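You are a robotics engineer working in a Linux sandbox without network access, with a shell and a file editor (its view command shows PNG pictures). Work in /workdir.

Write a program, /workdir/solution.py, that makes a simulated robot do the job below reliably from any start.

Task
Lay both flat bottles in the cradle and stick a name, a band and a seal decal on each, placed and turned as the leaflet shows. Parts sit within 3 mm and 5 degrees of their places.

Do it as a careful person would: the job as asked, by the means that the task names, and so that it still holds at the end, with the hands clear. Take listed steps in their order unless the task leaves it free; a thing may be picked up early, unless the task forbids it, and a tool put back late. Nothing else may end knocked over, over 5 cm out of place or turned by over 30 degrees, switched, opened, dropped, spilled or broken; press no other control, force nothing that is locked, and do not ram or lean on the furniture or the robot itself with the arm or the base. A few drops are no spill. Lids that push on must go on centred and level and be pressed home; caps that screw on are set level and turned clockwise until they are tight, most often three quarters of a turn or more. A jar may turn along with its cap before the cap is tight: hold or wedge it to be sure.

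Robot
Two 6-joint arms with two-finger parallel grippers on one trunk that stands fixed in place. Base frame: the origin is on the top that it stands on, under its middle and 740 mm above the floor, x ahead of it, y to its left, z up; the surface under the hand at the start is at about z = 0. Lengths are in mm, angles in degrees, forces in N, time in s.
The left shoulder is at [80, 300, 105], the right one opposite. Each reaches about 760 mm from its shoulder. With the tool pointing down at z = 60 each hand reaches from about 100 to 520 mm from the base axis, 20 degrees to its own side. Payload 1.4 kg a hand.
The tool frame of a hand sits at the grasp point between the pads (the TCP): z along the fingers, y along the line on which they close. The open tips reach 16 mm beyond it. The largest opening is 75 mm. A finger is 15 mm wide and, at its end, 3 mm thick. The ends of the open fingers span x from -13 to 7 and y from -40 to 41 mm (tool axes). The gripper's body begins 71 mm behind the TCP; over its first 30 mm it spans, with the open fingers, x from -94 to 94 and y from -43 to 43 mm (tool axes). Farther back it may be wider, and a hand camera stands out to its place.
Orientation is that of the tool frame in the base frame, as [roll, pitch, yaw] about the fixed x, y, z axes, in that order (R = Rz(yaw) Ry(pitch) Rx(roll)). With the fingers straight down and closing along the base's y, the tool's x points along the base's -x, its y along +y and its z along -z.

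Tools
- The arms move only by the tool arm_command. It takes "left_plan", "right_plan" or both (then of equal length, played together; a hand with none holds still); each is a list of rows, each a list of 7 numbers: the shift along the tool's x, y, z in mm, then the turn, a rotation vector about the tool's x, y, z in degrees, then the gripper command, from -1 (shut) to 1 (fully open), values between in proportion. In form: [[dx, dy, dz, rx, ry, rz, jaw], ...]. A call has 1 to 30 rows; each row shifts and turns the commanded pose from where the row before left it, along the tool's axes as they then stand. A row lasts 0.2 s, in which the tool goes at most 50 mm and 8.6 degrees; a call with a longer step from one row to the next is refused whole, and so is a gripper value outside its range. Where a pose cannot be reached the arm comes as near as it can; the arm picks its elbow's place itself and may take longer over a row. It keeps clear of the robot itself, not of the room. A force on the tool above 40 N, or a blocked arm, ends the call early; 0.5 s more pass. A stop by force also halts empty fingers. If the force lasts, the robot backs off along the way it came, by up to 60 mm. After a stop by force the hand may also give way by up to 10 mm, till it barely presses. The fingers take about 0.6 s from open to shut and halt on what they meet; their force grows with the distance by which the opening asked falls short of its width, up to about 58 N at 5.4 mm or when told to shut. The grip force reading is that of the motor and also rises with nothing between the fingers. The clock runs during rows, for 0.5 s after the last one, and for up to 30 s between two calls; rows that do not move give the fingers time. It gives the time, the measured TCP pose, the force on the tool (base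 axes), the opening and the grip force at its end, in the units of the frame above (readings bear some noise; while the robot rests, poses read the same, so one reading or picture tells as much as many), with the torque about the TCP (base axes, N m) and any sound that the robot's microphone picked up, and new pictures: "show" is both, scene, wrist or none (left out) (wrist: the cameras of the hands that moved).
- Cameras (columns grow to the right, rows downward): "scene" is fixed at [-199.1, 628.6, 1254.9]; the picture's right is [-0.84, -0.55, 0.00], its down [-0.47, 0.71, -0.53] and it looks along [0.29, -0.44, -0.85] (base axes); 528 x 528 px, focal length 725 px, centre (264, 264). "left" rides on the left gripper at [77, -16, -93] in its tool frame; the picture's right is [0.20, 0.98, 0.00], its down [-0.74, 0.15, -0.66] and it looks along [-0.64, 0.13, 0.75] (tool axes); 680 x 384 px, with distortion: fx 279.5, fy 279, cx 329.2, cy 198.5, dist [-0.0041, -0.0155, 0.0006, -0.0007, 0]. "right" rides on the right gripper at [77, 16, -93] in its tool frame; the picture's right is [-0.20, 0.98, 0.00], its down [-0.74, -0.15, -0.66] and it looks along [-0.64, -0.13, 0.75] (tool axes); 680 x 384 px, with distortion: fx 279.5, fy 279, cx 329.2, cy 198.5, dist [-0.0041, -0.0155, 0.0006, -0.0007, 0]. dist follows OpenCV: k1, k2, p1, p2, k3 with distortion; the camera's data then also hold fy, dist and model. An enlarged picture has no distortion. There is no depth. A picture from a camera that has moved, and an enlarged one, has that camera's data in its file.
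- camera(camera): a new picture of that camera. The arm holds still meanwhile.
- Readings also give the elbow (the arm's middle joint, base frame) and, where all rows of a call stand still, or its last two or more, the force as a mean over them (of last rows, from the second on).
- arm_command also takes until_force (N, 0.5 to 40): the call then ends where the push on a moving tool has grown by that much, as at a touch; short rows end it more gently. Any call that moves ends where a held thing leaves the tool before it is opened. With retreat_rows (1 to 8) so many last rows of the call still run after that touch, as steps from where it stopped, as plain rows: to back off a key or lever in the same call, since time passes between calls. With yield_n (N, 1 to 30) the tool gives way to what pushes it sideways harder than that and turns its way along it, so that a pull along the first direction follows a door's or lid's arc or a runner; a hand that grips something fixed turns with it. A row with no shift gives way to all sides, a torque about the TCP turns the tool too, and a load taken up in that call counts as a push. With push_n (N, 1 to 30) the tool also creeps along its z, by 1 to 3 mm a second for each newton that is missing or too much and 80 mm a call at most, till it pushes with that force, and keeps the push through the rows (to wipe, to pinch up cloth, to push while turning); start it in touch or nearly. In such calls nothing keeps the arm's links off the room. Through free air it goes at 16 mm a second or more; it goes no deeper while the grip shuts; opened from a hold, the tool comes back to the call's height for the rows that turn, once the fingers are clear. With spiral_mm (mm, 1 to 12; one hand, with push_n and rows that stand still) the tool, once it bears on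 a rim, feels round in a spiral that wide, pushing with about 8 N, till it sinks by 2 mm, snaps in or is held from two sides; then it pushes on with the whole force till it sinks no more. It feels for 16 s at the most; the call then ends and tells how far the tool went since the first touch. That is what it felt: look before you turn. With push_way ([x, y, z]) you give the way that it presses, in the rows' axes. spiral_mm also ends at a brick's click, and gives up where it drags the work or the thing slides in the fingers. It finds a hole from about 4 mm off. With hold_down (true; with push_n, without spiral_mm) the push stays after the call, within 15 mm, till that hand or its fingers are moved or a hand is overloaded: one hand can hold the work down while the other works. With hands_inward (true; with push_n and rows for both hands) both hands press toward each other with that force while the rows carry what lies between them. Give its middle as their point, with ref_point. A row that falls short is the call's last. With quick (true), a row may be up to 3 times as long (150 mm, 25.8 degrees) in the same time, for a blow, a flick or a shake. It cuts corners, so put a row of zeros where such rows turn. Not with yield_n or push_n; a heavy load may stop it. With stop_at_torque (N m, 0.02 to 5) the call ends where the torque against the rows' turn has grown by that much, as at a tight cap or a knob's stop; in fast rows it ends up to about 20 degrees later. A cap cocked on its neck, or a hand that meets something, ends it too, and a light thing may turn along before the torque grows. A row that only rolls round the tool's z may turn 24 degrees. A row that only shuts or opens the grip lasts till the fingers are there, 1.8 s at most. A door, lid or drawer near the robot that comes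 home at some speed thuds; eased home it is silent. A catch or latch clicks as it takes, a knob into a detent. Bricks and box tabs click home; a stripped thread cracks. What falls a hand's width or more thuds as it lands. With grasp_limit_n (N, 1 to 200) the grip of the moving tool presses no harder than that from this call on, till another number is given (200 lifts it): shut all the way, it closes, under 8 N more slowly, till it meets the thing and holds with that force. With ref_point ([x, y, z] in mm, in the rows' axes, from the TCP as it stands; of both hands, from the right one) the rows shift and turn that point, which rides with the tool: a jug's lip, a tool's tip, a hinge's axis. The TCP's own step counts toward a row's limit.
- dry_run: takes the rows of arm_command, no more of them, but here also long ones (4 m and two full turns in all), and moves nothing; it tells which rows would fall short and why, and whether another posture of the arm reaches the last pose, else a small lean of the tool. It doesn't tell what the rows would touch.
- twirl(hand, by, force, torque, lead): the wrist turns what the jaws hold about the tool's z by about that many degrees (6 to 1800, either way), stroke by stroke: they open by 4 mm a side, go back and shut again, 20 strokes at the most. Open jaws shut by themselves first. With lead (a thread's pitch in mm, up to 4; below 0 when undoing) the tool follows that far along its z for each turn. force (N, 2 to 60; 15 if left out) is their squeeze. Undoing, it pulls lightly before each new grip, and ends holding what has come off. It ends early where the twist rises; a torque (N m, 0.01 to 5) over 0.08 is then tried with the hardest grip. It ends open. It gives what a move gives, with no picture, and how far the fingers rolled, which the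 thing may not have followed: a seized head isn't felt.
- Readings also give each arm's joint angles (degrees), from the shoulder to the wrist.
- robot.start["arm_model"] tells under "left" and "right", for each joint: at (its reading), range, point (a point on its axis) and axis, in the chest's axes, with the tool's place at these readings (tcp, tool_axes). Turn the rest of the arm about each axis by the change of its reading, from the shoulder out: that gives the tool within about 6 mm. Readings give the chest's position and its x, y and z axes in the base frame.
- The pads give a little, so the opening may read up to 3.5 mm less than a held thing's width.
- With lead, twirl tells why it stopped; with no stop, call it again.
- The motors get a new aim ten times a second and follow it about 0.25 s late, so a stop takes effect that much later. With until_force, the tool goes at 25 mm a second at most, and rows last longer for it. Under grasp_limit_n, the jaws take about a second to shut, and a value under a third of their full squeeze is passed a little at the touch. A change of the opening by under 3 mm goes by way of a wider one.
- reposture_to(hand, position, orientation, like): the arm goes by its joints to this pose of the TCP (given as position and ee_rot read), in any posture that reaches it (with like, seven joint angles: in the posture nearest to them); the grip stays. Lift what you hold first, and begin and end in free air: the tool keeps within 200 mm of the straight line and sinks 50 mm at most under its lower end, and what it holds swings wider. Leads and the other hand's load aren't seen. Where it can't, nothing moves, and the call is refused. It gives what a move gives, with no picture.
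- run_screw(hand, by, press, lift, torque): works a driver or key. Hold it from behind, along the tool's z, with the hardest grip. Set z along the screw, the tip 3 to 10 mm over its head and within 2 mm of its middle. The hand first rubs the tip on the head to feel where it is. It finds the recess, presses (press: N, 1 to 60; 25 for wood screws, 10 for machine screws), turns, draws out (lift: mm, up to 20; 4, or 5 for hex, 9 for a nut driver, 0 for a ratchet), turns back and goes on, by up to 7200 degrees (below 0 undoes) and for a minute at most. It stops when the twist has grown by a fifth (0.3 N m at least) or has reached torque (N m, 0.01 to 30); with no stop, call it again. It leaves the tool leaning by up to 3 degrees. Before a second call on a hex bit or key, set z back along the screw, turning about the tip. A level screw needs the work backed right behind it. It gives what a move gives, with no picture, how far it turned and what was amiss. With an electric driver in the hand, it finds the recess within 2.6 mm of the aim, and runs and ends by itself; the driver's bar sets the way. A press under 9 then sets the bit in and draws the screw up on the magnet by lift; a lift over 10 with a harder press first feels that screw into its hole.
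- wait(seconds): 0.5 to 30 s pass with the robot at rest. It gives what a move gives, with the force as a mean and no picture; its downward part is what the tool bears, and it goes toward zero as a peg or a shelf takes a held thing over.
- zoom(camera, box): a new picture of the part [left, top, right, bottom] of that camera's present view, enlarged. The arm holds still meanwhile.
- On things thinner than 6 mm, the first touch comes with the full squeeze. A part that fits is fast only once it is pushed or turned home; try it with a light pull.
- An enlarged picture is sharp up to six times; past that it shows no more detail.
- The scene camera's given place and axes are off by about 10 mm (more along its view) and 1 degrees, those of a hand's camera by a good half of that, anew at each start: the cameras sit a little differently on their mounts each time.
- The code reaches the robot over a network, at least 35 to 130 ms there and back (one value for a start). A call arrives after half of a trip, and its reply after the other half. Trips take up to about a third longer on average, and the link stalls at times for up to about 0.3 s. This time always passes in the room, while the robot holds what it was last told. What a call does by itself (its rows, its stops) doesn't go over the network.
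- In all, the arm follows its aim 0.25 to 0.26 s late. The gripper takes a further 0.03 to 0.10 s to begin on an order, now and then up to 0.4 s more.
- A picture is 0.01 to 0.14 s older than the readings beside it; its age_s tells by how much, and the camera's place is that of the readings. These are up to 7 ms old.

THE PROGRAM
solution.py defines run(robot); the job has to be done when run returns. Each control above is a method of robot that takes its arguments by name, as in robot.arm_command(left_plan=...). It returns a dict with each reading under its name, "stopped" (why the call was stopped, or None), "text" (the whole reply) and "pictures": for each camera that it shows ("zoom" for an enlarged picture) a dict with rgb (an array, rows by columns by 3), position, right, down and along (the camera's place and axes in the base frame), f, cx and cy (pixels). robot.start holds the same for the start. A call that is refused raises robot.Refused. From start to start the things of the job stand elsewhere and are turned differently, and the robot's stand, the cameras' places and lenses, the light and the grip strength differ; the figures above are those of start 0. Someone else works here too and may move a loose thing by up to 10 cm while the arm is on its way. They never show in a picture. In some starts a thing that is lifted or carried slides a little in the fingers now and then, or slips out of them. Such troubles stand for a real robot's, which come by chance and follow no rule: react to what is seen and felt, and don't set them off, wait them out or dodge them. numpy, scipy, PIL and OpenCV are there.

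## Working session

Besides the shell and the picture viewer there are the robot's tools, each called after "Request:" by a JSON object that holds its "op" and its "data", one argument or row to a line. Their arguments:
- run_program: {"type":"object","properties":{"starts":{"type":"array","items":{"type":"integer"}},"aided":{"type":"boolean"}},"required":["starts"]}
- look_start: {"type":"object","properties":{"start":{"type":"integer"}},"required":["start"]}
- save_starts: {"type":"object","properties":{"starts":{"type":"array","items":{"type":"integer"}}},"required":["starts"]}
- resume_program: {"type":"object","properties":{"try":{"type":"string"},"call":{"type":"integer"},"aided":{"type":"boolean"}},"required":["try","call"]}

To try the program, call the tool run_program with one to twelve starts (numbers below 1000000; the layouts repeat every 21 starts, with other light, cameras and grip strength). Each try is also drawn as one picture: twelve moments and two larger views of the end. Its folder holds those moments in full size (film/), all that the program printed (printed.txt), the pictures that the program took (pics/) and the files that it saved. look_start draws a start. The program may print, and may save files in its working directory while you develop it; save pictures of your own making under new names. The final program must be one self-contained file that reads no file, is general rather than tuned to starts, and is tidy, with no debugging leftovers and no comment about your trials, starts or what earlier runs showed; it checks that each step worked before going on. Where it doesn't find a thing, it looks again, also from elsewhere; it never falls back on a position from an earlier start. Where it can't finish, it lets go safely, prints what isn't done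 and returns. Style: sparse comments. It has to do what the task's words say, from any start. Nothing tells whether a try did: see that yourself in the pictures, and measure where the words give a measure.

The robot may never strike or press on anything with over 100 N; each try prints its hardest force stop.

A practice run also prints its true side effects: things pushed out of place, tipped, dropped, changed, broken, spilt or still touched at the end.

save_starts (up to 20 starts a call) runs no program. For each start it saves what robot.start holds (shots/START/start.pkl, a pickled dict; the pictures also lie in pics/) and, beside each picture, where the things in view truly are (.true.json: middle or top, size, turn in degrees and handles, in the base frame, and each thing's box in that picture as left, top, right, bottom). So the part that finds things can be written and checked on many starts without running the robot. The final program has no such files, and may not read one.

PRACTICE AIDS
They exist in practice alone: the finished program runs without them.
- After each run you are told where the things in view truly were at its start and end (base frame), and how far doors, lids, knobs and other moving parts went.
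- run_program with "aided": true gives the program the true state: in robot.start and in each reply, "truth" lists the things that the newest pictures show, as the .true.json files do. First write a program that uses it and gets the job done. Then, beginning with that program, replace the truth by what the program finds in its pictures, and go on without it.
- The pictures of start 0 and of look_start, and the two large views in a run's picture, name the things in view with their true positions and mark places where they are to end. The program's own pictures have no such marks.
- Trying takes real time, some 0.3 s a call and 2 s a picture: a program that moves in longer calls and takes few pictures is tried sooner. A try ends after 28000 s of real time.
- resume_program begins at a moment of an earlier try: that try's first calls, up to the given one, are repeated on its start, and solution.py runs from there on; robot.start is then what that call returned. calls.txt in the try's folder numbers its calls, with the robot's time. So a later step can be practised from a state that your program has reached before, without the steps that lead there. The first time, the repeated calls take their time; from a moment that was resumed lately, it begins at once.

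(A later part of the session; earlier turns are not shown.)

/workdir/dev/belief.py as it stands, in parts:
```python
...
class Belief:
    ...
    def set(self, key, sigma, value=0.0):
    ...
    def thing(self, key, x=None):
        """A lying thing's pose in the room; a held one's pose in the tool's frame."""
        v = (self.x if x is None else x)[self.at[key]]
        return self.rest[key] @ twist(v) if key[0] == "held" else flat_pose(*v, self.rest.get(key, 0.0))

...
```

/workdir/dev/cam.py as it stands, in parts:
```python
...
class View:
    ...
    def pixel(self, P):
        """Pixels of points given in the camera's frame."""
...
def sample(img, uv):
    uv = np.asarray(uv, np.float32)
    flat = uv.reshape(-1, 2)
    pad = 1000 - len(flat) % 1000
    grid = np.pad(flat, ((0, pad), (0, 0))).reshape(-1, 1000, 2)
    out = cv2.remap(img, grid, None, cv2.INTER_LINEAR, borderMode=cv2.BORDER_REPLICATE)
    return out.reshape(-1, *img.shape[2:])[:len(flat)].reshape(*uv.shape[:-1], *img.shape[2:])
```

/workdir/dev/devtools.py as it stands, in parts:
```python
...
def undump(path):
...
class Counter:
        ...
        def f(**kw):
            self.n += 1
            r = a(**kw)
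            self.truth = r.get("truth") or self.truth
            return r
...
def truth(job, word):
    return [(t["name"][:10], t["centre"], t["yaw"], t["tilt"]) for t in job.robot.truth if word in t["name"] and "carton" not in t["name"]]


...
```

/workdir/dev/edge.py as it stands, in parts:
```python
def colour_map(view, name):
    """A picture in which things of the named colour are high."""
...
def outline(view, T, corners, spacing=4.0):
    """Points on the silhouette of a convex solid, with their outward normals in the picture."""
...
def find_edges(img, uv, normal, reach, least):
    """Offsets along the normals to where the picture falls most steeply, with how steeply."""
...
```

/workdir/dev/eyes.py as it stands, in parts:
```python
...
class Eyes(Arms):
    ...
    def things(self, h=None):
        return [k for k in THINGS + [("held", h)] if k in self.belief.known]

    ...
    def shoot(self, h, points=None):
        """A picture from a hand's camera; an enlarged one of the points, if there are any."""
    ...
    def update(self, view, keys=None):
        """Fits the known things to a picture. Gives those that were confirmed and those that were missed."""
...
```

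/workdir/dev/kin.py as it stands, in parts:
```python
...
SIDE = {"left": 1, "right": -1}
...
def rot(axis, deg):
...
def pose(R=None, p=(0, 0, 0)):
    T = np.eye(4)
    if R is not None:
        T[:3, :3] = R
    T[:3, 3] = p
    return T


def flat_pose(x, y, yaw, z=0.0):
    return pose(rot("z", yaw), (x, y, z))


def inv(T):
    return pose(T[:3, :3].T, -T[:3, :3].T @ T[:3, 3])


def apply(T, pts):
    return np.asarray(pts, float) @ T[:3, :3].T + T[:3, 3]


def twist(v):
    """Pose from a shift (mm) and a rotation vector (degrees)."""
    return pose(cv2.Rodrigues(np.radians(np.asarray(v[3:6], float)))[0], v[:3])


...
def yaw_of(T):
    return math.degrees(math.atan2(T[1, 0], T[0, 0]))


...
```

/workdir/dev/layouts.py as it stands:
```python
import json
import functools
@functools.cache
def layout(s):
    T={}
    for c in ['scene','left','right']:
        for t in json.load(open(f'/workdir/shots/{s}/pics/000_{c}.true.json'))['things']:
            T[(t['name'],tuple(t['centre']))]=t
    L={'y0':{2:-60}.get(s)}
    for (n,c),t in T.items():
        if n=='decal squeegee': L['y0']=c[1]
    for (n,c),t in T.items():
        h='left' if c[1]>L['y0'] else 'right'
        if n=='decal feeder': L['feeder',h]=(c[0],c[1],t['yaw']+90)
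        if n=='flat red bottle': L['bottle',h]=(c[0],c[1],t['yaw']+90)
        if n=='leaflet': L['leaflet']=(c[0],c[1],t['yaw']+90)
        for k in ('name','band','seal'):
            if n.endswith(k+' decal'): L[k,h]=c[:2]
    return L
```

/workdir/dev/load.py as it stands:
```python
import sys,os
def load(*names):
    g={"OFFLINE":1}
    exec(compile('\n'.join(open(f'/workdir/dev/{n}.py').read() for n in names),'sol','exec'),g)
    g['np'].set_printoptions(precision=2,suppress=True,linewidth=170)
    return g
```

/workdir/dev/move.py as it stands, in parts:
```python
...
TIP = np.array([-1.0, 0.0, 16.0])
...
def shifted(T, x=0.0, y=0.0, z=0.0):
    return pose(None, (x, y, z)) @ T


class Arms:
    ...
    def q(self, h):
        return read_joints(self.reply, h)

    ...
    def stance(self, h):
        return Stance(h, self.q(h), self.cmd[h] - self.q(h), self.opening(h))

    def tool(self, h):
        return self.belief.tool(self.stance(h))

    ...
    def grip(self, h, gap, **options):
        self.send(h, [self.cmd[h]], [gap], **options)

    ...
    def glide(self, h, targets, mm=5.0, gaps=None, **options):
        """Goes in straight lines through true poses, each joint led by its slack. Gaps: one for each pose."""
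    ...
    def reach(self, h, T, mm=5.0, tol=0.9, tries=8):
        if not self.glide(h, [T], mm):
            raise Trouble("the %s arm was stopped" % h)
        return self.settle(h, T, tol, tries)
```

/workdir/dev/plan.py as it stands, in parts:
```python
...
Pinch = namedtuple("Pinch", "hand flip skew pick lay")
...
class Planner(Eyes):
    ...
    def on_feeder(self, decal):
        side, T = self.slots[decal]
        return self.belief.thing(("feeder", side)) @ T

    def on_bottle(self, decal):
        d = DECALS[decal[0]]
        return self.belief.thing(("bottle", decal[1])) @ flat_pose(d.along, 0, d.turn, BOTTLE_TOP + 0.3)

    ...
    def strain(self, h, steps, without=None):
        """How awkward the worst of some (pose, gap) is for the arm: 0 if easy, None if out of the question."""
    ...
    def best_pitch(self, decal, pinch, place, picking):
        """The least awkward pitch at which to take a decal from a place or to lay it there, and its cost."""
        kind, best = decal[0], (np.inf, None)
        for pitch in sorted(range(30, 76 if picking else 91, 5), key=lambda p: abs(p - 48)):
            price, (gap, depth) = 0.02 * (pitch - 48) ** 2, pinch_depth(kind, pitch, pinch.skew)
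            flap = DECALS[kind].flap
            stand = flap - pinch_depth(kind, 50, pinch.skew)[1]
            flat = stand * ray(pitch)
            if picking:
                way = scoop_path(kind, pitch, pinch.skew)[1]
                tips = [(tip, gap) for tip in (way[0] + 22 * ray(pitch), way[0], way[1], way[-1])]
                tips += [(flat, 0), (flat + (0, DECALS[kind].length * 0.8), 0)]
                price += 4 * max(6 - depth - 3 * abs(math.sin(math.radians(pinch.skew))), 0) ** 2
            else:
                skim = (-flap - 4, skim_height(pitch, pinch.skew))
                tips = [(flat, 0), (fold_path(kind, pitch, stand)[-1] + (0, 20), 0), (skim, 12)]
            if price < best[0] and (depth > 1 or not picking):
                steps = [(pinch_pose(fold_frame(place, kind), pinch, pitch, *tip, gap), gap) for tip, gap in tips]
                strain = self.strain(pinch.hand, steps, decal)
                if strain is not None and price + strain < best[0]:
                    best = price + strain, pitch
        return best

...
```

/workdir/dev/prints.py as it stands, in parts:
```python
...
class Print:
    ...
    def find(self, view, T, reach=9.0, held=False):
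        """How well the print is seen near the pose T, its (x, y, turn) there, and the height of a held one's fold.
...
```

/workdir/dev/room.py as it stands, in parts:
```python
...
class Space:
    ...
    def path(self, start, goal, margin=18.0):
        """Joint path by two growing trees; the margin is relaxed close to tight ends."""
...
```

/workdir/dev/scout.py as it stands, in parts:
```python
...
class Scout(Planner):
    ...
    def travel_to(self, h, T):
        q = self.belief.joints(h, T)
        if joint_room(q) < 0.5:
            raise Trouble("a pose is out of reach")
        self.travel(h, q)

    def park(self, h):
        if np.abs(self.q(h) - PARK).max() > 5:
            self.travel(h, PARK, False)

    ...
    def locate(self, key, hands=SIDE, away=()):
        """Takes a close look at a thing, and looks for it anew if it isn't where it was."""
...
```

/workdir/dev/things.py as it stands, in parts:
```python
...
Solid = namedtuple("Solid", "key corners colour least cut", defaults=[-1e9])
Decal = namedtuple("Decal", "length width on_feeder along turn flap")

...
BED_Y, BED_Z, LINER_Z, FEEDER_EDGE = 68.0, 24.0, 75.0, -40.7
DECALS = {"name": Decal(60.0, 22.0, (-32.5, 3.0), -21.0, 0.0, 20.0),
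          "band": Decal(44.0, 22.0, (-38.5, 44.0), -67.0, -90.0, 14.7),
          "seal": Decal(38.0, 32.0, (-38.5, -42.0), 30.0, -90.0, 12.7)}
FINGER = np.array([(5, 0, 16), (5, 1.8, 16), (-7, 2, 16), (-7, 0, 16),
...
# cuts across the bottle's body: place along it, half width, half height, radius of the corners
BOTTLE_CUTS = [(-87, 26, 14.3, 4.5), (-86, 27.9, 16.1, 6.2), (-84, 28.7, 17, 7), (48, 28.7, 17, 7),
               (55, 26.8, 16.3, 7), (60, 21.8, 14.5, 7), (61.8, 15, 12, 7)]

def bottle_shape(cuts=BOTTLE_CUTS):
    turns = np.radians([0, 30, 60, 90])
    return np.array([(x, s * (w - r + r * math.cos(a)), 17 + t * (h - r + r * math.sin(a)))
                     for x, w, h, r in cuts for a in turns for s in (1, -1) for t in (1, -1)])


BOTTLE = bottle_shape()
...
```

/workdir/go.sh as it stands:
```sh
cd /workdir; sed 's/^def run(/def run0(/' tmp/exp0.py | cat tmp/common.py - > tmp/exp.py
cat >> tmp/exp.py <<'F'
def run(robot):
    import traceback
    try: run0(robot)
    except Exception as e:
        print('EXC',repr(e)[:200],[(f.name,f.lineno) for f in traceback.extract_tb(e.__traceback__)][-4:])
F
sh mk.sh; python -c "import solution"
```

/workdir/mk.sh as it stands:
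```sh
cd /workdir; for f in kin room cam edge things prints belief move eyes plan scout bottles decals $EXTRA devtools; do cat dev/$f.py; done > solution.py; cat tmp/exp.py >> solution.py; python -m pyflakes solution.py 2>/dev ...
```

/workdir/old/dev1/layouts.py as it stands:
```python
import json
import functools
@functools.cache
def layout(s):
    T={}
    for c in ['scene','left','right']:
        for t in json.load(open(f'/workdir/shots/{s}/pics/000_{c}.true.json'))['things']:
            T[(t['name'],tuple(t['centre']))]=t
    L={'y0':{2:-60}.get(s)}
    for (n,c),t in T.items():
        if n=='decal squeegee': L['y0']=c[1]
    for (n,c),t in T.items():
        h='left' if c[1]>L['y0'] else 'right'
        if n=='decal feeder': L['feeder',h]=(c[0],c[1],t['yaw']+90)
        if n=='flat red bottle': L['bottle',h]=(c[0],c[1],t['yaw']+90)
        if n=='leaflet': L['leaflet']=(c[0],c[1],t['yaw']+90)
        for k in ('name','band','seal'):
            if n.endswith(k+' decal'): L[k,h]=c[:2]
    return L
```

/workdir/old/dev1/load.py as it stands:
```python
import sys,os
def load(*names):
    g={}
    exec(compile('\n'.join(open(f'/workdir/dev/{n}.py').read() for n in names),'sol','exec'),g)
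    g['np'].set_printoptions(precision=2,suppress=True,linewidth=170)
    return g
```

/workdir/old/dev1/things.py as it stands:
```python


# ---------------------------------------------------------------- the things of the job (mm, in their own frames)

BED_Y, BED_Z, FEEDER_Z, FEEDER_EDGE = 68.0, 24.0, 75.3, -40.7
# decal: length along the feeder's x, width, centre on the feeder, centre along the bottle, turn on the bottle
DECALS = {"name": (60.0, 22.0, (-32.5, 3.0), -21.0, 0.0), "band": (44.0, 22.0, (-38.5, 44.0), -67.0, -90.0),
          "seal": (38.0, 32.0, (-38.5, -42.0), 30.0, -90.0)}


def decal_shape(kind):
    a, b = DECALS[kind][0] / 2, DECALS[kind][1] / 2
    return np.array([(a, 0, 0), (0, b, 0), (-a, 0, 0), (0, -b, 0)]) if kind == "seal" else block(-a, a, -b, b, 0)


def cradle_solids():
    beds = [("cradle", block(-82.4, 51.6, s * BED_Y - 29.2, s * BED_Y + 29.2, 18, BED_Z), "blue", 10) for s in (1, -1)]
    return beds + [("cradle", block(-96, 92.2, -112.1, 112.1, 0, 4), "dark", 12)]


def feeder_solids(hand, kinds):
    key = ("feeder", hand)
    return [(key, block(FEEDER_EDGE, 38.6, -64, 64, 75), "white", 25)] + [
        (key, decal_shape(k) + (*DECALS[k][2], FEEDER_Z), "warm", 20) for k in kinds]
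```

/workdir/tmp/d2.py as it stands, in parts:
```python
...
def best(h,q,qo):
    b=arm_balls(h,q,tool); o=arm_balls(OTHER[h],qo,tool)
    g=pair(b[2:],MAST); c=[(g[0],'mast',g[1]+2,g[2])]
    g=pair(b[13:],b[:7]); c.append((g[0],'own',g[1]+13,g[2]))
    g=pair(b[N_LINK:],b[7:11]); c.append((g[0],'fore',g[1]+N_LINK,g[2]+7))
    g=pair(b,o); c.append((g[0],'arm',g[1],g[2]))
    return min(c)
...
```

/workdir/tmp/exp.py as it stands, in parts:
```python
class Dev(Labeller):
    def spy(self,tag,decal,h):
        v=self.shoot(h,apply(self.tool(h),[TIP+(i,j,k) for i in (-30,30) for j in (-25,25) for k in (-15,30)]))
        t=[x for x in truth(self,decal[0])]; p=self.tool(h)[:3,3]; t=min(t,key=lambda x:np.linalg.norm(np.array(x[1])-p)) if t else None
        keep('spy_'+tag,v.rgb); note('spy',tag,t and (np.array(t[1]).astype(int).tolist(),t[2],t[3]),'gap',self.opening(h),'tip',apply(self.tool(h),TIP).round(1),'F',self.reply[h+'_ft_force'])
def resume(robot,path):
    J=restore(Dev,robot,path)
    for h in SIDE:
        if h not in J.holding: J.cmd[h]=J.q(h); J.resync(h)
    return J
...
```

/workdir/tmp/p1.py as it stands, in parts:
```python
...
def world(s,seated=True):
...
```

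```bash
cd /workdir && cat > tmp/bs.py <<'E'
import sys; sys.path.insert(0,'dev')
from load import load; G=load('kin','room','cam','edge','things','prints','belief','move','eyes','plan','devtools'); globals().update(G)
G['keep']=lambda *a:None
out,prints,B=undump('runs/057_start4/views.pkl')
ims=[]
for v,z,T in out:
    c=inv(T)[:3,3]
    r=[prints[k,'right'].find(z,T@flat_pose(d.along,0,d.turn,34.3)) for k,d in DECALS.items()]
    w=[(rot('z',d.turn)[:2,:2]@x[1][:2]).round(1) for x,d in zip(r,DECALS.values())]
    print(v.stance.hand[0],c.round(),[round(x[0],2) for x in r],*w)
    im=np.clip(z.rgb[...,::-1]*1.3,0,255).astype(np.uint8); p,n=outline(z,T,BOTTLE,7)
    for u in z.pixel(apply(T,p[p[:,2]>16])): cv2.circle(im,tuple((u*16).round().astype(int)),14,(0,255,0),-1,cv2.LINE_AA,4)
    ims.append(cv2.resize(im,(680,384)))
cv2.imwrite('tmp/a.png',np.vstack([np.hstack(ims[i:i+2]) for i in (0,2,4)]))
E
python tmp/bs.py
```

```text
r [  2.   2. 214.] [0.93, 0.92, 0.97] [ 1.  -1.2] [-0.4 -1.4] [ 0.3 -0.9]
r [-59.  92. 180.] [0.85, 0.92, 0.95] [ 1.4 -1.3] [ 0.2 -1.7] [ 0.8 -1.1]
r [-122.  -17.  240.] [0.94, 0.95, 0.96] [ 1.8 -1.1] [ 0.8 -1.3] [ 0.8 -1. ]
r [ 47. -89. 258.] [0.88, 0.93, 0.97] [ 1.1 -1. ] [-0.2 -1.2] [ 0.4 -0.7]
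r [ -53. -103.  171.] [0.89, 0.87, 0.89] [ 1.7 -1.5] [ 0.5 -1.6] [ 1.1 -1.1]
l [ 33. 133. 226.] [0.96, 0.92, 0.98] [ 1.5 -1.1] [ 0.3 -1.4] [ 0.8 -0.9]
r [  6.  16. 278.] [0.94, 0.95, 0.98] [ 1.5 -1.1] [ 0.4 -1.4] [ 0.6 -0.9]
l [156.  62. 204.] [0.89, 0.85, 0.96] [ 0.9 -1.4] [-0.4 -1.6] [ 0.2 -1. ]
r [  60. -140.  148.] [0.94, 0.9, 0.96] [ 2.  -1.5] [ 1.  -1.7] [ 1.1 -1.1]
r [158. -64. 212.] [0.91, 0.87, 0.97] [ 1.4 -1.1] [ 0.3 -1.4] [ 0.6 -0.7]
r [-152. -113.  183.] [0.94, 0.94, 0.96] [ 2.7 -1.1] [ 1.6 -1.3] [ 1.8 -0.9]
r [-189.   19.  177.] [0.91, 0.95, 0.93] [ 2.3 -1.2] [ 1.2 -1.4] [ 1.3 -1. ]
l [ -4.   5. 208.] [0.93, 0.92, 0.97] [ 1.6 -1. ] [ 0.5 -1.1] [ 0.8 -0.6]
r [  3.   0. 214.] [0.94, 0.93, 0.98] [ 1.7 -1.2] [ 0.7 -1.4] [ 0.7 -0.9]
```

View /workdir/tmp/a.png

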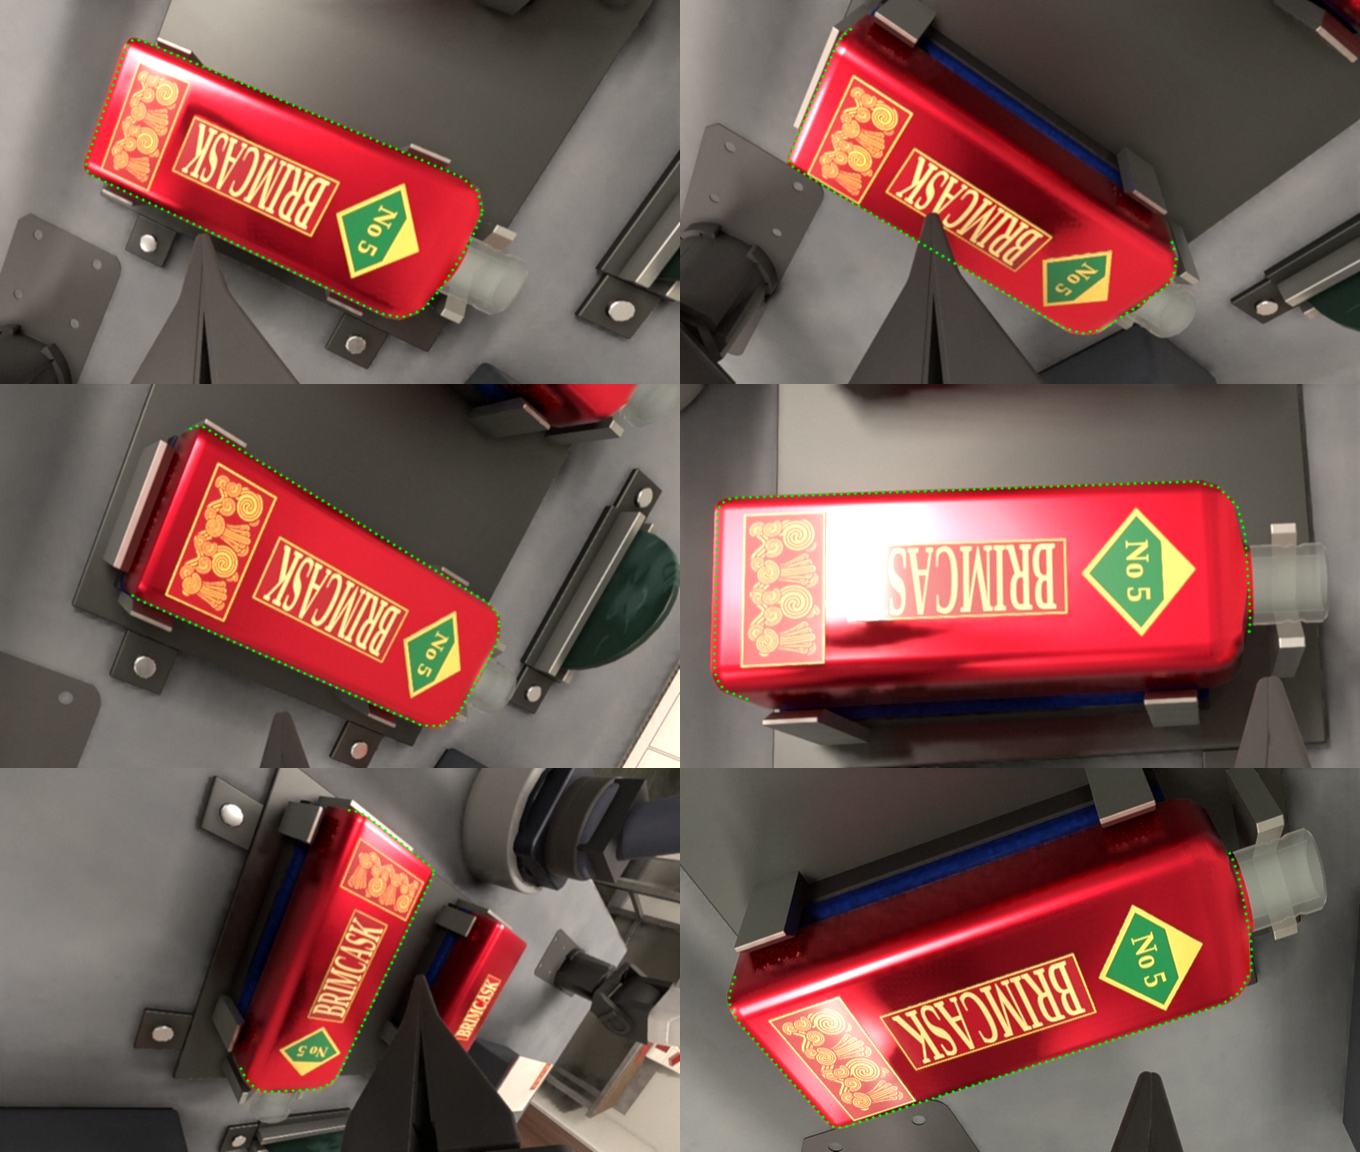

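```bash
cd /workdir && cat > tmp/bs2.py <<'E'
import sys; sys.path.insert(0,'dev')
from load import load; G=load('kin','room','cam','edge','things','prints','belief','move','eyes','plan','devtools'); globals().update(G)
G['keep']=lambda *a:None
out,prints,B=undump('runs/057_start4/views.pkl')
obs=[]
for v,z,T in out:
    o=[]
    for k,d in DECALS.items():
        P=T@flat_pose(d.along,0,d.turn,34.3); s,off,_=prints[k,'right'].find(z,P); o.append(z.pixel((P@flat_pose(*off))[:3,3]))
    obs.append(np.array(o))
C0=np.array(BOTTLE_CUTS,float)
def cuts(s):
    c=C0.copy(); c[1,1:3]+=s[0]; c[0,1:3]+=s[1]; c[2:4,1]+=s[2]; c[2:4,2]+=s[3]; c[2:4,3]+=s[4]
    c[3,0]+=s[5]*3; c[4,1:3]+=s[6:8]; c[5,0]+=s[8]; c[5,1:3]+=s[9:11]; c[6,0]+=s[11]; c[6,1:3]+=s[12:14]*2; c[4:,3]+=s[14]*2
    return c
n=len(out); x=np.zeros(15+6+6*n); x[15:21]=[1.5,-1.2,.4,-1.4,.7,-.9]
def Tof(x,i): return out[i][2]@twist(x[21+6*i:27+6*i])
for it in range(4):
    E=[]
    for i,(v,z,T) in enumerate(out):
        T=Tof(x,i); S=bottle_shape(cuts(x[:15])); p,nm=outline(z,T,S,5); ok=(p[:,2]>16)&~((p[:,0]>60)&(np.abs(p[:,1])<13)); p,nm=p[ok],nm[ok]
        Q=apply(T,p); uv=z.pixel(Q); ok=sample(z.mask,uv)<0.5
        off,st=find_edges(colour_map(z,'red'),uv,nm,5,18); ok&=st>0
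        E.append(((uv+nm*off[:,None])[ok],nm[ok],Q[ok,2]/z.f[0],p[ok]))
    def res(x,split=False):
        S=bottle_shape(cuts(x[:15])); r=[]; extra=[x[:15]/2]
        for i,(v,z,T) in enumerate(out):
            T=Tof(x,i); e,nm,sc,_=E[i]; uv=z.pixel(apply(T,S))
            h=uv[cv2.convexHull(uv.astype(np.float32),returnPoints=False).ravel()]; d=np.roll(h,-1,0)-h; N=np.c_[d[:,1],-d[:,0]]; N/=np.linalg.norm(N,axis=1)[:,None]+1e-9
            r.append(((e@N.T)-(h*N).sum(1)).max(1)*sc)
            D=np.array([(d.along+x[15+2*j],x[16+2*j],34.3) for j,d in enumerate(DECALS.values())])
            extra+=[(z.pixel(apply(T,D))-obs[i]).ravel()*sc.mean()/0.05,x[21+6*i:27+6*i]/np.array([1.5,1.5,1,.3,.3,.4])]
        if split: return r
        r=np.concatenate(r)/0.3
        return np.r_[np.sign(r)*np.sqrt(np.log1p(r*r))*0.6,np.concatenate(extra)]
    x=least_squares(res,x,diff_step=None,max_nfev=8).x
    print(np.median(np.abs(np.concatenate(res(x,True)))).round(3),x[15:21])
print(cuts(x[:15]).round(1)); print(x[21:].reshape(-1,6))
E
python tmp/bs2.py
```

```text
0.072 [ 1.7  -1.16  0.61 -1.38  0.86 -0.89]
0.069 [ 1.71 -1.16  0.62 -1.38  0.88 -0.89]
0.072 [ 1.72 -1.16  0.62 -1.38  0.88 -0.89]
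0.072 [ 1.72 -1.16  0.63 -1.38  0.89 -0.89]
[[-87.   25.4  13.7   4.5]
 [-86.   28.2  16.4   6.2]
 [-84.   28.6  17.6   7.4]
 [ 51.3  28.6  17.6   7.4]
 [ 55.   26.8  16.1   3.9]
 [ 59.7  21.3  15.    3.9]
 [ 60.9  14.2  14.    3.9]]
[[-0.64  0.05  0.85  0.06 -0.06 -0.01]
 [-0.43  0.12  0.51  0.01 -0.    0.08]
 [ 0.19  0.18 -0.34  0.27  0.1  -0.06]
 [-0.6  -0.14  0.43 -0.22  0.2   0.08]
 [-0.1  -0.53  0.48  0.12 -0.01  0.01]
 [-0.12  0.27  0.26  0.15  0.   -0.04]
 [-0.16 -0.04 -0.1  -0.1  -0.21  0.03]
 [-0.29  0.07  0.54  0.09 -0.03  0.08]
 [ 0.28 -0.17 -0.01  0.15 -0.1  -0.05]
 [-0.39  0.04 -0.07 -0.15  0.03  0.12]
 [ 0.51 -0.1   0.3   0.22  0.2   0.06]
 [ 0.04 -0.19  0.3  -0.25  0.18 -0.13]
 [-0.06  0.28  0.24  0.06 -0.04  0.  ]
 [ 0.01 -0.03 -0.31  0.01 -0.2   0.02]]
```

```bash
cd /workdir && sed -i 's/c\[2:4,2\]+=s\[3\]; //; s/x\[16+2\*j\],34.3/x[16+2*j],34.15/' tmp/bs2.py && python tmp/bs2.py | head -12
```

```text
0.073 [ 1.69 -1.16  0.58 -1.39  0.87 -0.9 ]
0.07 [ 1.72 -1.16  0.61 -1.39  0.9  -0.89]
0.072 [ 1.71 -1.16  0.6  -1.39  0.89 -0.9 ]
0.07 [ 1.71 -1.16  0.6  -1.39  0.9  -0.9 ]
[[-87.   25.4  13.7   4.5]
 [-86.   28.1  16.3   6.2]
 [-84.   28.6  17.    6.8]
 [ 51.3  28.6  17.    6.8]
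 [ 55.   26.8  16.    4. ]
 [ 59.7  21.5  14.8   4. ]
 [ 60.9  14.3  13.9   4. ]]
[[-0.65  0.06  0.93  0.06 -0.05 -0.01]
```

```bash
cd /workdir && python - <<'E'
s=open('dev/things.py').read()
a=s.index("BOTTLE_CUTS = "); b=s.index("def bottle_shape")
s=s[:a]+'''BOTTLE_CUTS = [(-87, 25.4, 13.7, 4.5), (-86, 28.1, 16.3, 6.2), (-84, 28.6, 17, 6.8), (51.3, 28.6, 17, 6.8),
               (55, 26.8, 16, 4), (59.7, 21.5, 14.8, 4), (61, 14.3, 13.9, 4)]


'''+s[b:]
s=s.replace('"length width on_feeder along turn flap")','"length width on_feeder along turn flap steepest")').replace("0.0, 20.0)","0.0, 20.0, 70)").replace("-90.0, 14.7)","-90.0, 14.7, 55)").replace("-90.0, 12.7)","-90.0, 12.7, 55)")
open('dev/things.py','w').write(s)
s=open('dev/plan.py').read()
s=s.replace("BOTTLE_TOP + 0.3","BOTTLE_TOP + 0.15").replace("range(30, 76 if picking else 91, 5)","range(30, DECALS[kind].steepest + 1 if picking else 91, 5)")
open('dev/plan.py','w').write(s)
E
cat > tmp/p4.py <<'E'
import sys; sys.path.insert(0,'tmp')
from p1 import *
side=sys.argv[1]
for s in (12,1,6):
    E=world(s); key=('feeder',side); y0=layout(s)['y0']; E.leaflet=flat_pose(430,y0,0)
    lays={}
    for kind in DECALS:
        d=(kind,side); lays[kind]=[]
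        for h,flip,skew in itertools.product(SIDE,(0,1),range(-40,41,10)):
            P=Pinch(h,flip,skew,0,0); c,p=E.best_pitch(d,P,E.on_bottle(d),False)
            if p: lays[kind].append((c+0.35*abs(skew),P))
        lays[kind].sort()
    print('y0',y0,side)
    for yaw in (-30,-15,0,15,30):
        for x in (200,240,280,320):
            row=f'{yaw:+3d} x{x} '
            for dy in (170,210,250):
                E.belief.set(key,(1,1,1),(x,y0+SIDE[side]*dy,yaw)); row+=f'| {dy}:'
                for kind in DECALS:
                    d=(kind,side); best=(99,'-')
                    for c,P in lays[kind]:
                        if c<best[0]:
                            m,p=E.best_pitch(d,P,E.on_feeder(d),True)
                            if p: best=min(best,(c+m,P.hand[0]))
                    row+=f' {best[1]}{best[0]:2.0f}' if best[0]<99 else '  - '
            print(row,flush=True)
E
python tmp/p4.py left > tmp/t1.txt & python tmp/p4.py right > tmp/t2.txt; wait; paste -d' ' tmp/t1.txt tmp/t2.txt
```

```text
y0 -60.0 left y0 -60.0 right
-30 x200 | 170: l 9 l 3 l21| 210: l12 l61  - | 250: l31  -   -  -30 x200 | 170:  -  l18  - | 210:  -   -   - | 250:  -   -   - 
-30 x240 | 170: l 6 l 0 l 5| 210: l 7 l 2 l 5| 250: l13 l 5 l14 -30 x240 | 170: r35 l17  - | 210:  -  l27  - | 250:  -  l33  - 
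-30 x280 | 170: l 6 l 0 l 3| 210: l 6 l 0 l 0| 250: l 7 l 0 l 0 -30 x280 | 170: r14 l10 l33| 210: r19 l11  - | 250: r19 l23  - 
-30 x320 | 170: l 6 l 0 l 0| 210: l 6 l 0 l 0| 250: l 6 l 0 l 0 -30 x320 | 170: r11 l 8 l21| 210: r11 l10 l24| 250: r11 l10 r24
-15 x200 | 170: l12  -   - | 210: l25  -   - | 250:  -   -   -  -15 x200 | 170:  -  r56  - | 210:  -   -   - | 250:  -   -   - 
-15 x240 | 170: l 7 l 2 l 5| 210: l 9 l 8 l 5| 250: l12 l32 l18 -15 x240 | 170: r36 r48  - | 210:  -   -   - | 250: r30  -   - 
-15 x280 | 170: l 6 l 0 l 4| 210: l 6 l 0 l 4| 250: l 6 l 1 l 4 -15 x280 | 170: r17 l26  - | 210: r17 r45 r35| 250: r14 r46 r26
-15 x320 | 170: l 6 l 0 l 4| 210: l 6 l 0 l 4| 250: l 6 l 0 l 0 -15 x320 | 170: r11 l10 r23| 210: r11 r36 r23| 250: r11 r36 r23
 +0 x200 | 170: l 9  -  l 5| 210: l29  -  l10| 250:  -   -  l19  +0 x200 | 170:  -   -   - | 210:  -   -   - | 250:  -   -   - 
 +0 x240 | 170: l 6 l12 l 4| 210: l12  -  l 4| 250: l19  -  l 5  +0 x240 | 170: r25  -   - | 210: r29  -   - | 250: r36  -  r44
 +0 x280 | 170: l 6 l 0 l 4| 210: l 6 l 4 l 4| 250: l 9 l 3 l 4  +0 x280 | 170: r14 r38 r29| 210: r14 r41 r24| 250: r17 r41 r24
 +0 x320 | 170: l 6 l 0 l 4| 210: l 6 l 0 l 4| 250: l 6 l 0 l 4  +0 x320 | 170: r11 r36 r23| 210: r11 r36 r23| 250: r11 r36 r23
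+15 x200 | 170: r 9 l15 l10| 210: l14  -  l10| 250: r28  -  l11 +15 x200 | 170:  -   -   - | 210:  -   -   - | 250:  -   -   - 
+15 x240 | 170: l 6 l 0 l10| 210: l 6 l21 l 6| 250: l25  -  l 4 +15 x240 | 170: r24  -  r36| 210: r35  -  r41| 250:  -   -  r38
+15 x280 | 170: l 6 l 0 l 6| 210: l 6 l 7 l 4| 250: l 9 l39 l 4 +15 x280 | 170: r14 r37 r23| 210: r17 r45 r24| 250: r19 r60 r24
+15 x320 | 170: l 6 l 0 l 4| 210: l 6 l 0 l 4| 250: l 6 l 1 l 4 +15 x320 | 170: r11 r36 r23| 210: r11 r36 r23| 250: r12 r36 r23
+30 x200 | 170: r 7 r34 l23| 210: r 7 r40 l16| 250: r18 r57 l13 +30 x200 | 170:  -   -   - | 210:  -   -   - | 250:  -   -   - 
+30 x240 | 170: r 6 l 7 l15| 210: r 6 l 5 l10| 250: l12  -  l10 +30 x240 | 170: r29  -  r30| 210:  -   -  r35| 250:  -   -  r32
+30 x280 | 170: r 6 l 0 l10| 210: r 6 l 0 l10| 250: l 6 l10 l 8 +30 x280 | 170: r14 r43 r23| 210: r22 r58 r24| 250:  -  r50 r24
+30 x320 | 170: l 6 l 0 l10| 210: l 6 l 0 l10| 250: l 6 l 0 l 4 +30 x320 | 170: r11 r36 r23| 210: r14 r37 r24| 250:  -  r44 r24
y0 -10.0 left y0 -10.0 right
-30 x200 | 170: l15  -   - | 210: l38  -   - | 250:  -   -   -  -30 x200 | 170: r22 l35 l11| 210: l49 l35  - | 250:  -   -   - 
-30 x240 | 170: l 9 l 5 l11| 210: l15 l 5 l25| 250: l27 l 5  -  -30 x240 | 170: r12 l19 r52| 210: r20 l21  - | 250: r40 l32 l38
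-30 x280 | 170: l 6 l 0 l 3| 210: l 7 l 0 l 4| 250: l12 l 0 l10 -30 x280 | 170: r 6 l11 l32| 210: r 6 l13 l33| 250: r15 l18 l28
-30 x320 | 170: l 6 l 0 l 3| 210: l 6 l 0 l 3| 250: l 9 l 0 l 3 -30 x320 | 170: r 6 l 7 l 1| 210: r 6 l 8 l13| 250: r 6 l11 l18
-15 x200 | 170: l28  -   - | 210:  -   -   - | 250:  -   -   -  -15 x200 | 170: r28 r38  - | 210:  -  r49  - | 250:  -   -   - 
-15 x240 | 170: l12 l 8 l 8| 210: l12 l42 l24| 250: l23 l24  -  -15 x240 | 170: r16 r37  - | 210: r34 r39  - | 250:  -  r62  - 
-15 x280 | 170: l 6 l 0 l 7| 210: l 6 l 1 l 8| 250: l 9 l 1 l 7 -15 x280 | 170: r 6 l36 r54| 210: r12 r37  - | 250: r12 r40 r43
-15 x320 | 170: l 6 l 0 l 7| 210: l 6 l 0 l 3| 250: l 6 l 0 l 3 -15 x320 | 170: r 6 l34 r24| 210: r 6 l36 r23| 250: r 6 r37 r22
 +0 x200 | 170: l33  -  l18| 210:  -   -  l23| 250:  -   -   -   +0 x200 | 170:  -  r55  - | 210:  -   -   - | 250:  -   -   - 
 +0 x240 | 170: l15  -  l 9| 210: l20  -  l 9| 250: l16  -   -   +0 x240 | 170: r15 r39  - | 210: r21 r61  - | 250: r21  -   - 
 +0 x280 | 170: l 7 l 5 l 7| 210: l 9 l 1 l 7| 250: l 9 l 8 l 8  +0 x280 | 170: r 7 r37 r28| 210: r 9 r38 r29| 250: r 9 r43 r24
 +0 x320 | 170: l 6 l 0 l 7| 210: l 6 l 0 l 7| 250: l 6 l 0 l 7  +0 x320 | 170: r 6 r37 r22| 210: r 6 r37 r22| 250: r 6 r37 r22
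+15 x200 | 170: l15  -  l19| 210:  -   -  l16| 250:  -   -   -  +15 x200 | 170:  -   -   - | 210:  -   -   - | 250:  -   -   - 
+15 x240 | 170: l 8  -  l10| 210: l29  -  l 9| 250:  -   -  l15 +15 x240 | 170: r12 r51 r40| 210: r15  -  r36| 250: r27  -  r37
+15 x280 | 170: l 6 l10 l 9| 210: l10 l25 l 9| 250: l12  -  l 7 +15 x280 | 170: r 6 r37 r22| 210: r 7 r38 r22| 250: r10 r40 r22
+15 x320 | 170: r 6 l 0 l 9| 210: l 6 l 1 l 7| 250: l 6 l 0 l 7 +15 x320 | 170: r 6 r37 r22| 210: r 6 r37 r22| 250: r 6 r37 r22
+30 x200 | 170: r12 r43 l37| 210: l23  -  l34| 250:  -   -  l21 +30 x200 | 170: r23  -   - | 210:  -   -   - | 250:  -   -   - 
+30 x240 | 170: r 8 l 5 l32| 210: l12  -  l17| 250:  -   -  l11 +30 x240 | 170: r12 r43 r23| 210: r19  -  r25| 250:  -   -  r34
+30 x280 | 170: r 6 l 0 l19| 210: l 6 l15 l10| 250: l14  -  l 9 +30 x280 | 170: r 6 r37 r22| 210: r 9 r40 r22| 250: r15 r54 r22
+30 x320 | 170: r 6 l 0 l15| 210: r 6 l 1 l 9| 250: r 6 l 8 l 9 +30 x320 | 170: r 6 r37 r22| 210: r 6 r37 r22| 250: r15 r38 r22
y0 40.0 left y0 40.0 right
-30 x200 | 170:  -   -   - | 210:  -   -   - | 250:  -   -   -  -30 x200 | 170: l 3 l 7 l 1| 210: l 7 l 7 l12| 250: l19 l12  - 
-30 x240 | 170: l15 l 5  - | 210: l31 l10  - | 250:  -  l15  -  -30 x240 | 170: l 3 l 7 l 2| 210: l 6 l 7 l19| 250: r13 l 7 l32
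-30 x280 | 170: l 7 l 1 l 1| 210: l12 l 1 l 7| 250: l28 l 1 l 5 -30 x280 | 170: l 3 l 7 l 1| 210: l 3 l 7 l21| 250: l 6 l 7 l22
-30 x320 | 170: l 6 l 1 l 0| 210: l13 l 1 l 0| 250: l28 l 1 l 0 -30 x320 | 170: l 3 l 4 l 1| 210: l 3 l 6 l 1| 250: l 3 l 7 l 2
-15 x200 | 170:  -   -   - | 210:  -   -   - | 250:  -   -   -  -15 x200 | 170: l 6 l 7 l10| 210: r16 l10  - | 250:  -  l25  - 
-15 x240 | 170: l15 l27  - | 210: l26 l19  - | 250:  -  l17  -  -15 x240 | 170: r 6 l 7 r40| 210: r10 l13  - | 250: r30 r38  - 
-15 x280 | 170: l 7 l 2 l 1| 210: l 9 l 2 l 6| 250: l12 l 1 l12 -15 x280 | 170: l 3 l 7 r30| 210: r 6 l 7 r47| 250: r10 l15  - 
-15 x320 | 170: l 6 l 1 l 0| 210: l 6 l 1 l 0| 250: l 6 l 1 l 0 -15 x320 | 170: l 3 l 7 l 2| 210: l 3 l 7 r26| 250: r 6 l 7 r26
 +0 x200 | 170:  -   -  l26| 210:  -   -   - | 250:  -   -   -   +0 x200 | 170: r12 l24  - | 210: r37 r51  - | 250:  -   -   - 
 +0 x240 | 170: l21  -  l12| 210: l19  -   - | 250: l30  -   -   +0 x240 | 170: r 7 l17 r59| 210: r15 r38  - | 250: r21 r51  - 
 +0 x280 | 170: l 9 l 4 l 7| 210: l 7 l11 l11| 250: l11 l 5 l10  +0 x280 | 170: r 6 l 8 r26| 210: r 7 r38 r29| 250: r 9 r39 r31
 +0 x320 | 170: l 6 l 1 l 7| 210: l 6 l 1 l 5| 250: l 6 l 1 l 0  +0 x320 | 170: r 6 l 7 r25| 210: r 6 l 7 r25| 250: r 6 r38 r25
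+15 x200 | 170:  -   -  l36| 210:  -   -   - | 250:  -   -   -  +15 x200 | 170: r15  -   - | 210: r31  -   - | 250:  -   -   - 
+15 x240 | 170: l31  -  l19| 210:  -   -  l15| 250: l23  -   -  +15 x240 | 170: r 9 r39 r32| 210: r12 r44 r40| 250: r14  -  r37
+15 x280 | 170: l12 l34 l10| 210: l12  -  l 7| 250: l 9 l16 l11 +15 x280 | 170: r 6 r38 r25| 210: r 6 r38 r25| 250: r 7 r39 r25
+15 x320 | 170: l 6 l 4 l 7| 210: l 6 l 2 l 7| 250: l 6 l 1 l 7 +15 x320 | 170: r 6 r38 r25| 210: r 6 r38 r25| 250: r 6 r38 r25
+30 x200 | 170: l28  -  r70| 210:  -   -  l40| 250:  -   -   -  +30 x200 | 170: r12 r55 r42| 210: r16  -   - | 250:  -   -   - 
+30 x240 | 170: l17  -  l36| 210: l39  -  l30| 250:  -   -  l17 +30 x240 | 170: r 6 r40 r25| 210: r 9 r46 r26| 250: r15  -  r26
+30 x280 | 170: l 6 l24 l29| 210: l15 r91 l17| 250: l15  -  l 8 +30 x280 | 170: r 6 r38 r25| 210: r 6 r38 r25| 250: r 7 r39 r25
+30 x320 | 170: l 6 l 6 l29| 210: l 6 l11 l11| 250: l 7 l 8 l 7 +30 x320 | 170: r 6 r38 r25| 210: r 6 r38 r25| 250: r 6 r38 r25
```

```bash
cd /workdir && cat > tmp/exp0.py <<'E'
def run(robot):
    J=resume(robot,'/workdir/runs/046_start4/bottles.pkl')
    key=('feeder','left'); h='left'
    J.locate(key)
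    def st(tag):
        J.spy(tag,('feeder',),h); print(tag,apply(J.tool(h),TIP).round(1),round(yaw_of(J.tool(h))),J.reply[h+'_ft_force'],[t[1:] for t in truth(J,'feeder') if t[1][1]>0])
    J.park('right'); J.grip(h,75)
    F=J.belief.thing(key); q=None
    def at(z,yaw): return F@pose(rot('z',yaw)@rot('y',180),(0,0,LINER_Z+16+z))
    yaw=min((0,180),key=lambda y:J.strain(h,[(at(2,y),75)]) if J.strain(h,[(at(2,y),75)]) is not None else 999)
    J.travel_to(h,at(25,yaw)); J.update(J.shoot(h)); J.reach(h,at(1,yaw),3); st('over')
    for n,d in ((15,(1,0,0)),(28,(1,0,0)),(28,(0,0,1)),(28,(0,1,0)),(28,(-1,0,0))):
        R=J.tool(h)[:3,:3]; v=R.T@np.array([d[0],d[1],0])*3; w=R.T@np.array([0,0,d[2]])*1.5
        rows=[[0,0,0,0,0,0,1]]*3+[[*map(float,v),*map(float,w),1]]*10
        J.reply=J.robot.arm_command(left_plan=rows,push_n=n,hold_down=True); print(J.reply['text'].split('\n')[0][:200],J.reply['stopped']); J.cmd[h]=J.q(h)
        st('n%d'%n)
    J.glide(h,[shifted(J.tool(h),z=40)]); st('up')
E
sh go.sh
```

```text
(no output)
```

Request:
{"op": "resume_program", "data": {
  "try": "046_start4",
  "call": 137,
  "aided": true
}}

```text
start 4: the program ran to its end; ended at 251 s after 22 calls; force stops 0; side effects: none; picture: runs/058_start4/film.png
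truly, at the start (base frame, mm): flat red bottle middle [314.0, 345.0, 17.0], turned -78.0 degrees; band decal middle [194.0, 223.0, 75.0], turned -4.0 degrees; name decal middle [197.0, 182.0, 75.0], turned -94.0 degrees; blue seal decal middle [187.0, 138.0, 75.0], turned -4.0 degrees; flat red bottle middle [270.0, -455.0, 17.0], turned -71.0 degrees; band decal middle [266.0, -183.0, 75.0], turned -7.0 degrees; name decal middle [267.0, -225.0, 75.0], turned -97.0 degrees; green seal decal middle [255.0, -269.0, 75.0], turned -7.0 degrees; decal feeder middle [299.0, -232.0, 38.0], turned -97.0 degrees; name decal carton middle [560.0, -390.0, 35.0], turned -87.0 degrees; decal feeder middle [229.0, 176.0, 38.0], turned -94.0 degrees; leaflet middle [512.0, -58.0, 133.0], turned -87.0 degrees; decal squeegee middle [315.0, -60.0, 30.0], turned -90.0 degrees; seal decal carton middle [550.0, -565.0, 35.0], turned -95.0 degrees
truly, at the end (base frame, mm): flat red bottle middle [169.0, 9.0, 43.0], turned -90.0 degrees; band decal middle [194.0, 223.0, 75.0], turned -4.0 degrees; name decal middle [197.0, 182.0, 75.0], turned -94.0 degrees; blue seal decal middle [187.0, 138.0, 75.0], turned -4.0 degrees; flat red bottle middle [168.0, -127.0, 43.0], turned -90.0 degrees; band decal middle [266.0, -183.0, 75.0], turned -7.0 degrees; name decal middle [267.0, -225.0, 75.0], turned -97.0 degrees; green seal decal middle [255.0, -269.0, 75.0], turned -7.0 degrees; decal feeder middle [229.0, 177.0, 38.0], turned -94.0 degrees; decal squeegee middle [315.0, -60.0, 30.0], turned -90.0 degrees; leaflet middle [512.0, -58.0, 133.0], turned -87.0 degrees; decal feeder middle [299.0, -232.0, 38.0], turned -97.0 degrees; seal decal carton middle [550.0, -565.0, 35.0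], turned -95.0 degrees; name decal carton middle [560.0, -390.0, 35.0], turned -87.0 degrees
over [228.3 180.6  75.9] 176 [-0.5, 0.7, 0.1] [([229.0, 176.0, 38.0], -94.0, 0)]
t: 235.7 None
n15 [230.8 181.7  74.3] 177 [-5.2, -0.1, 13.7] [([229.0, 176.0, 38.0], -94.0, 0)]
t: 239.0 None
n28 [232.6 181.9  73.6] 178 [-5.0, -3.5, 24.9] [([229.0, 176.0, 38.0], -94.0, 0)]
t: 242.2 None
n28 [242.2 181.1  73.7] -168 [-0.3, -2.4, 29.2] [([229.0, 177.0, 38.0], -94.0, 0)]
t: 245.4 None
n28 [244.2 183.7  77.6] -166 [-1.4, -6.7, 27.7] [([229.0, 177.0, 38.0], -94.0, 0)]
t: 248.7 None
n28 [240.5 184.1  76.9] -166 [1.0, -3.8, 31.0] [([229.0, 177.0, 38.0], -94.0, 0)]
up [251.6 201.8  78.5] -168 [-1.1, 0.1, -0.2] [([229.0, 177.0, 38.0], -94.0, 0)]
```

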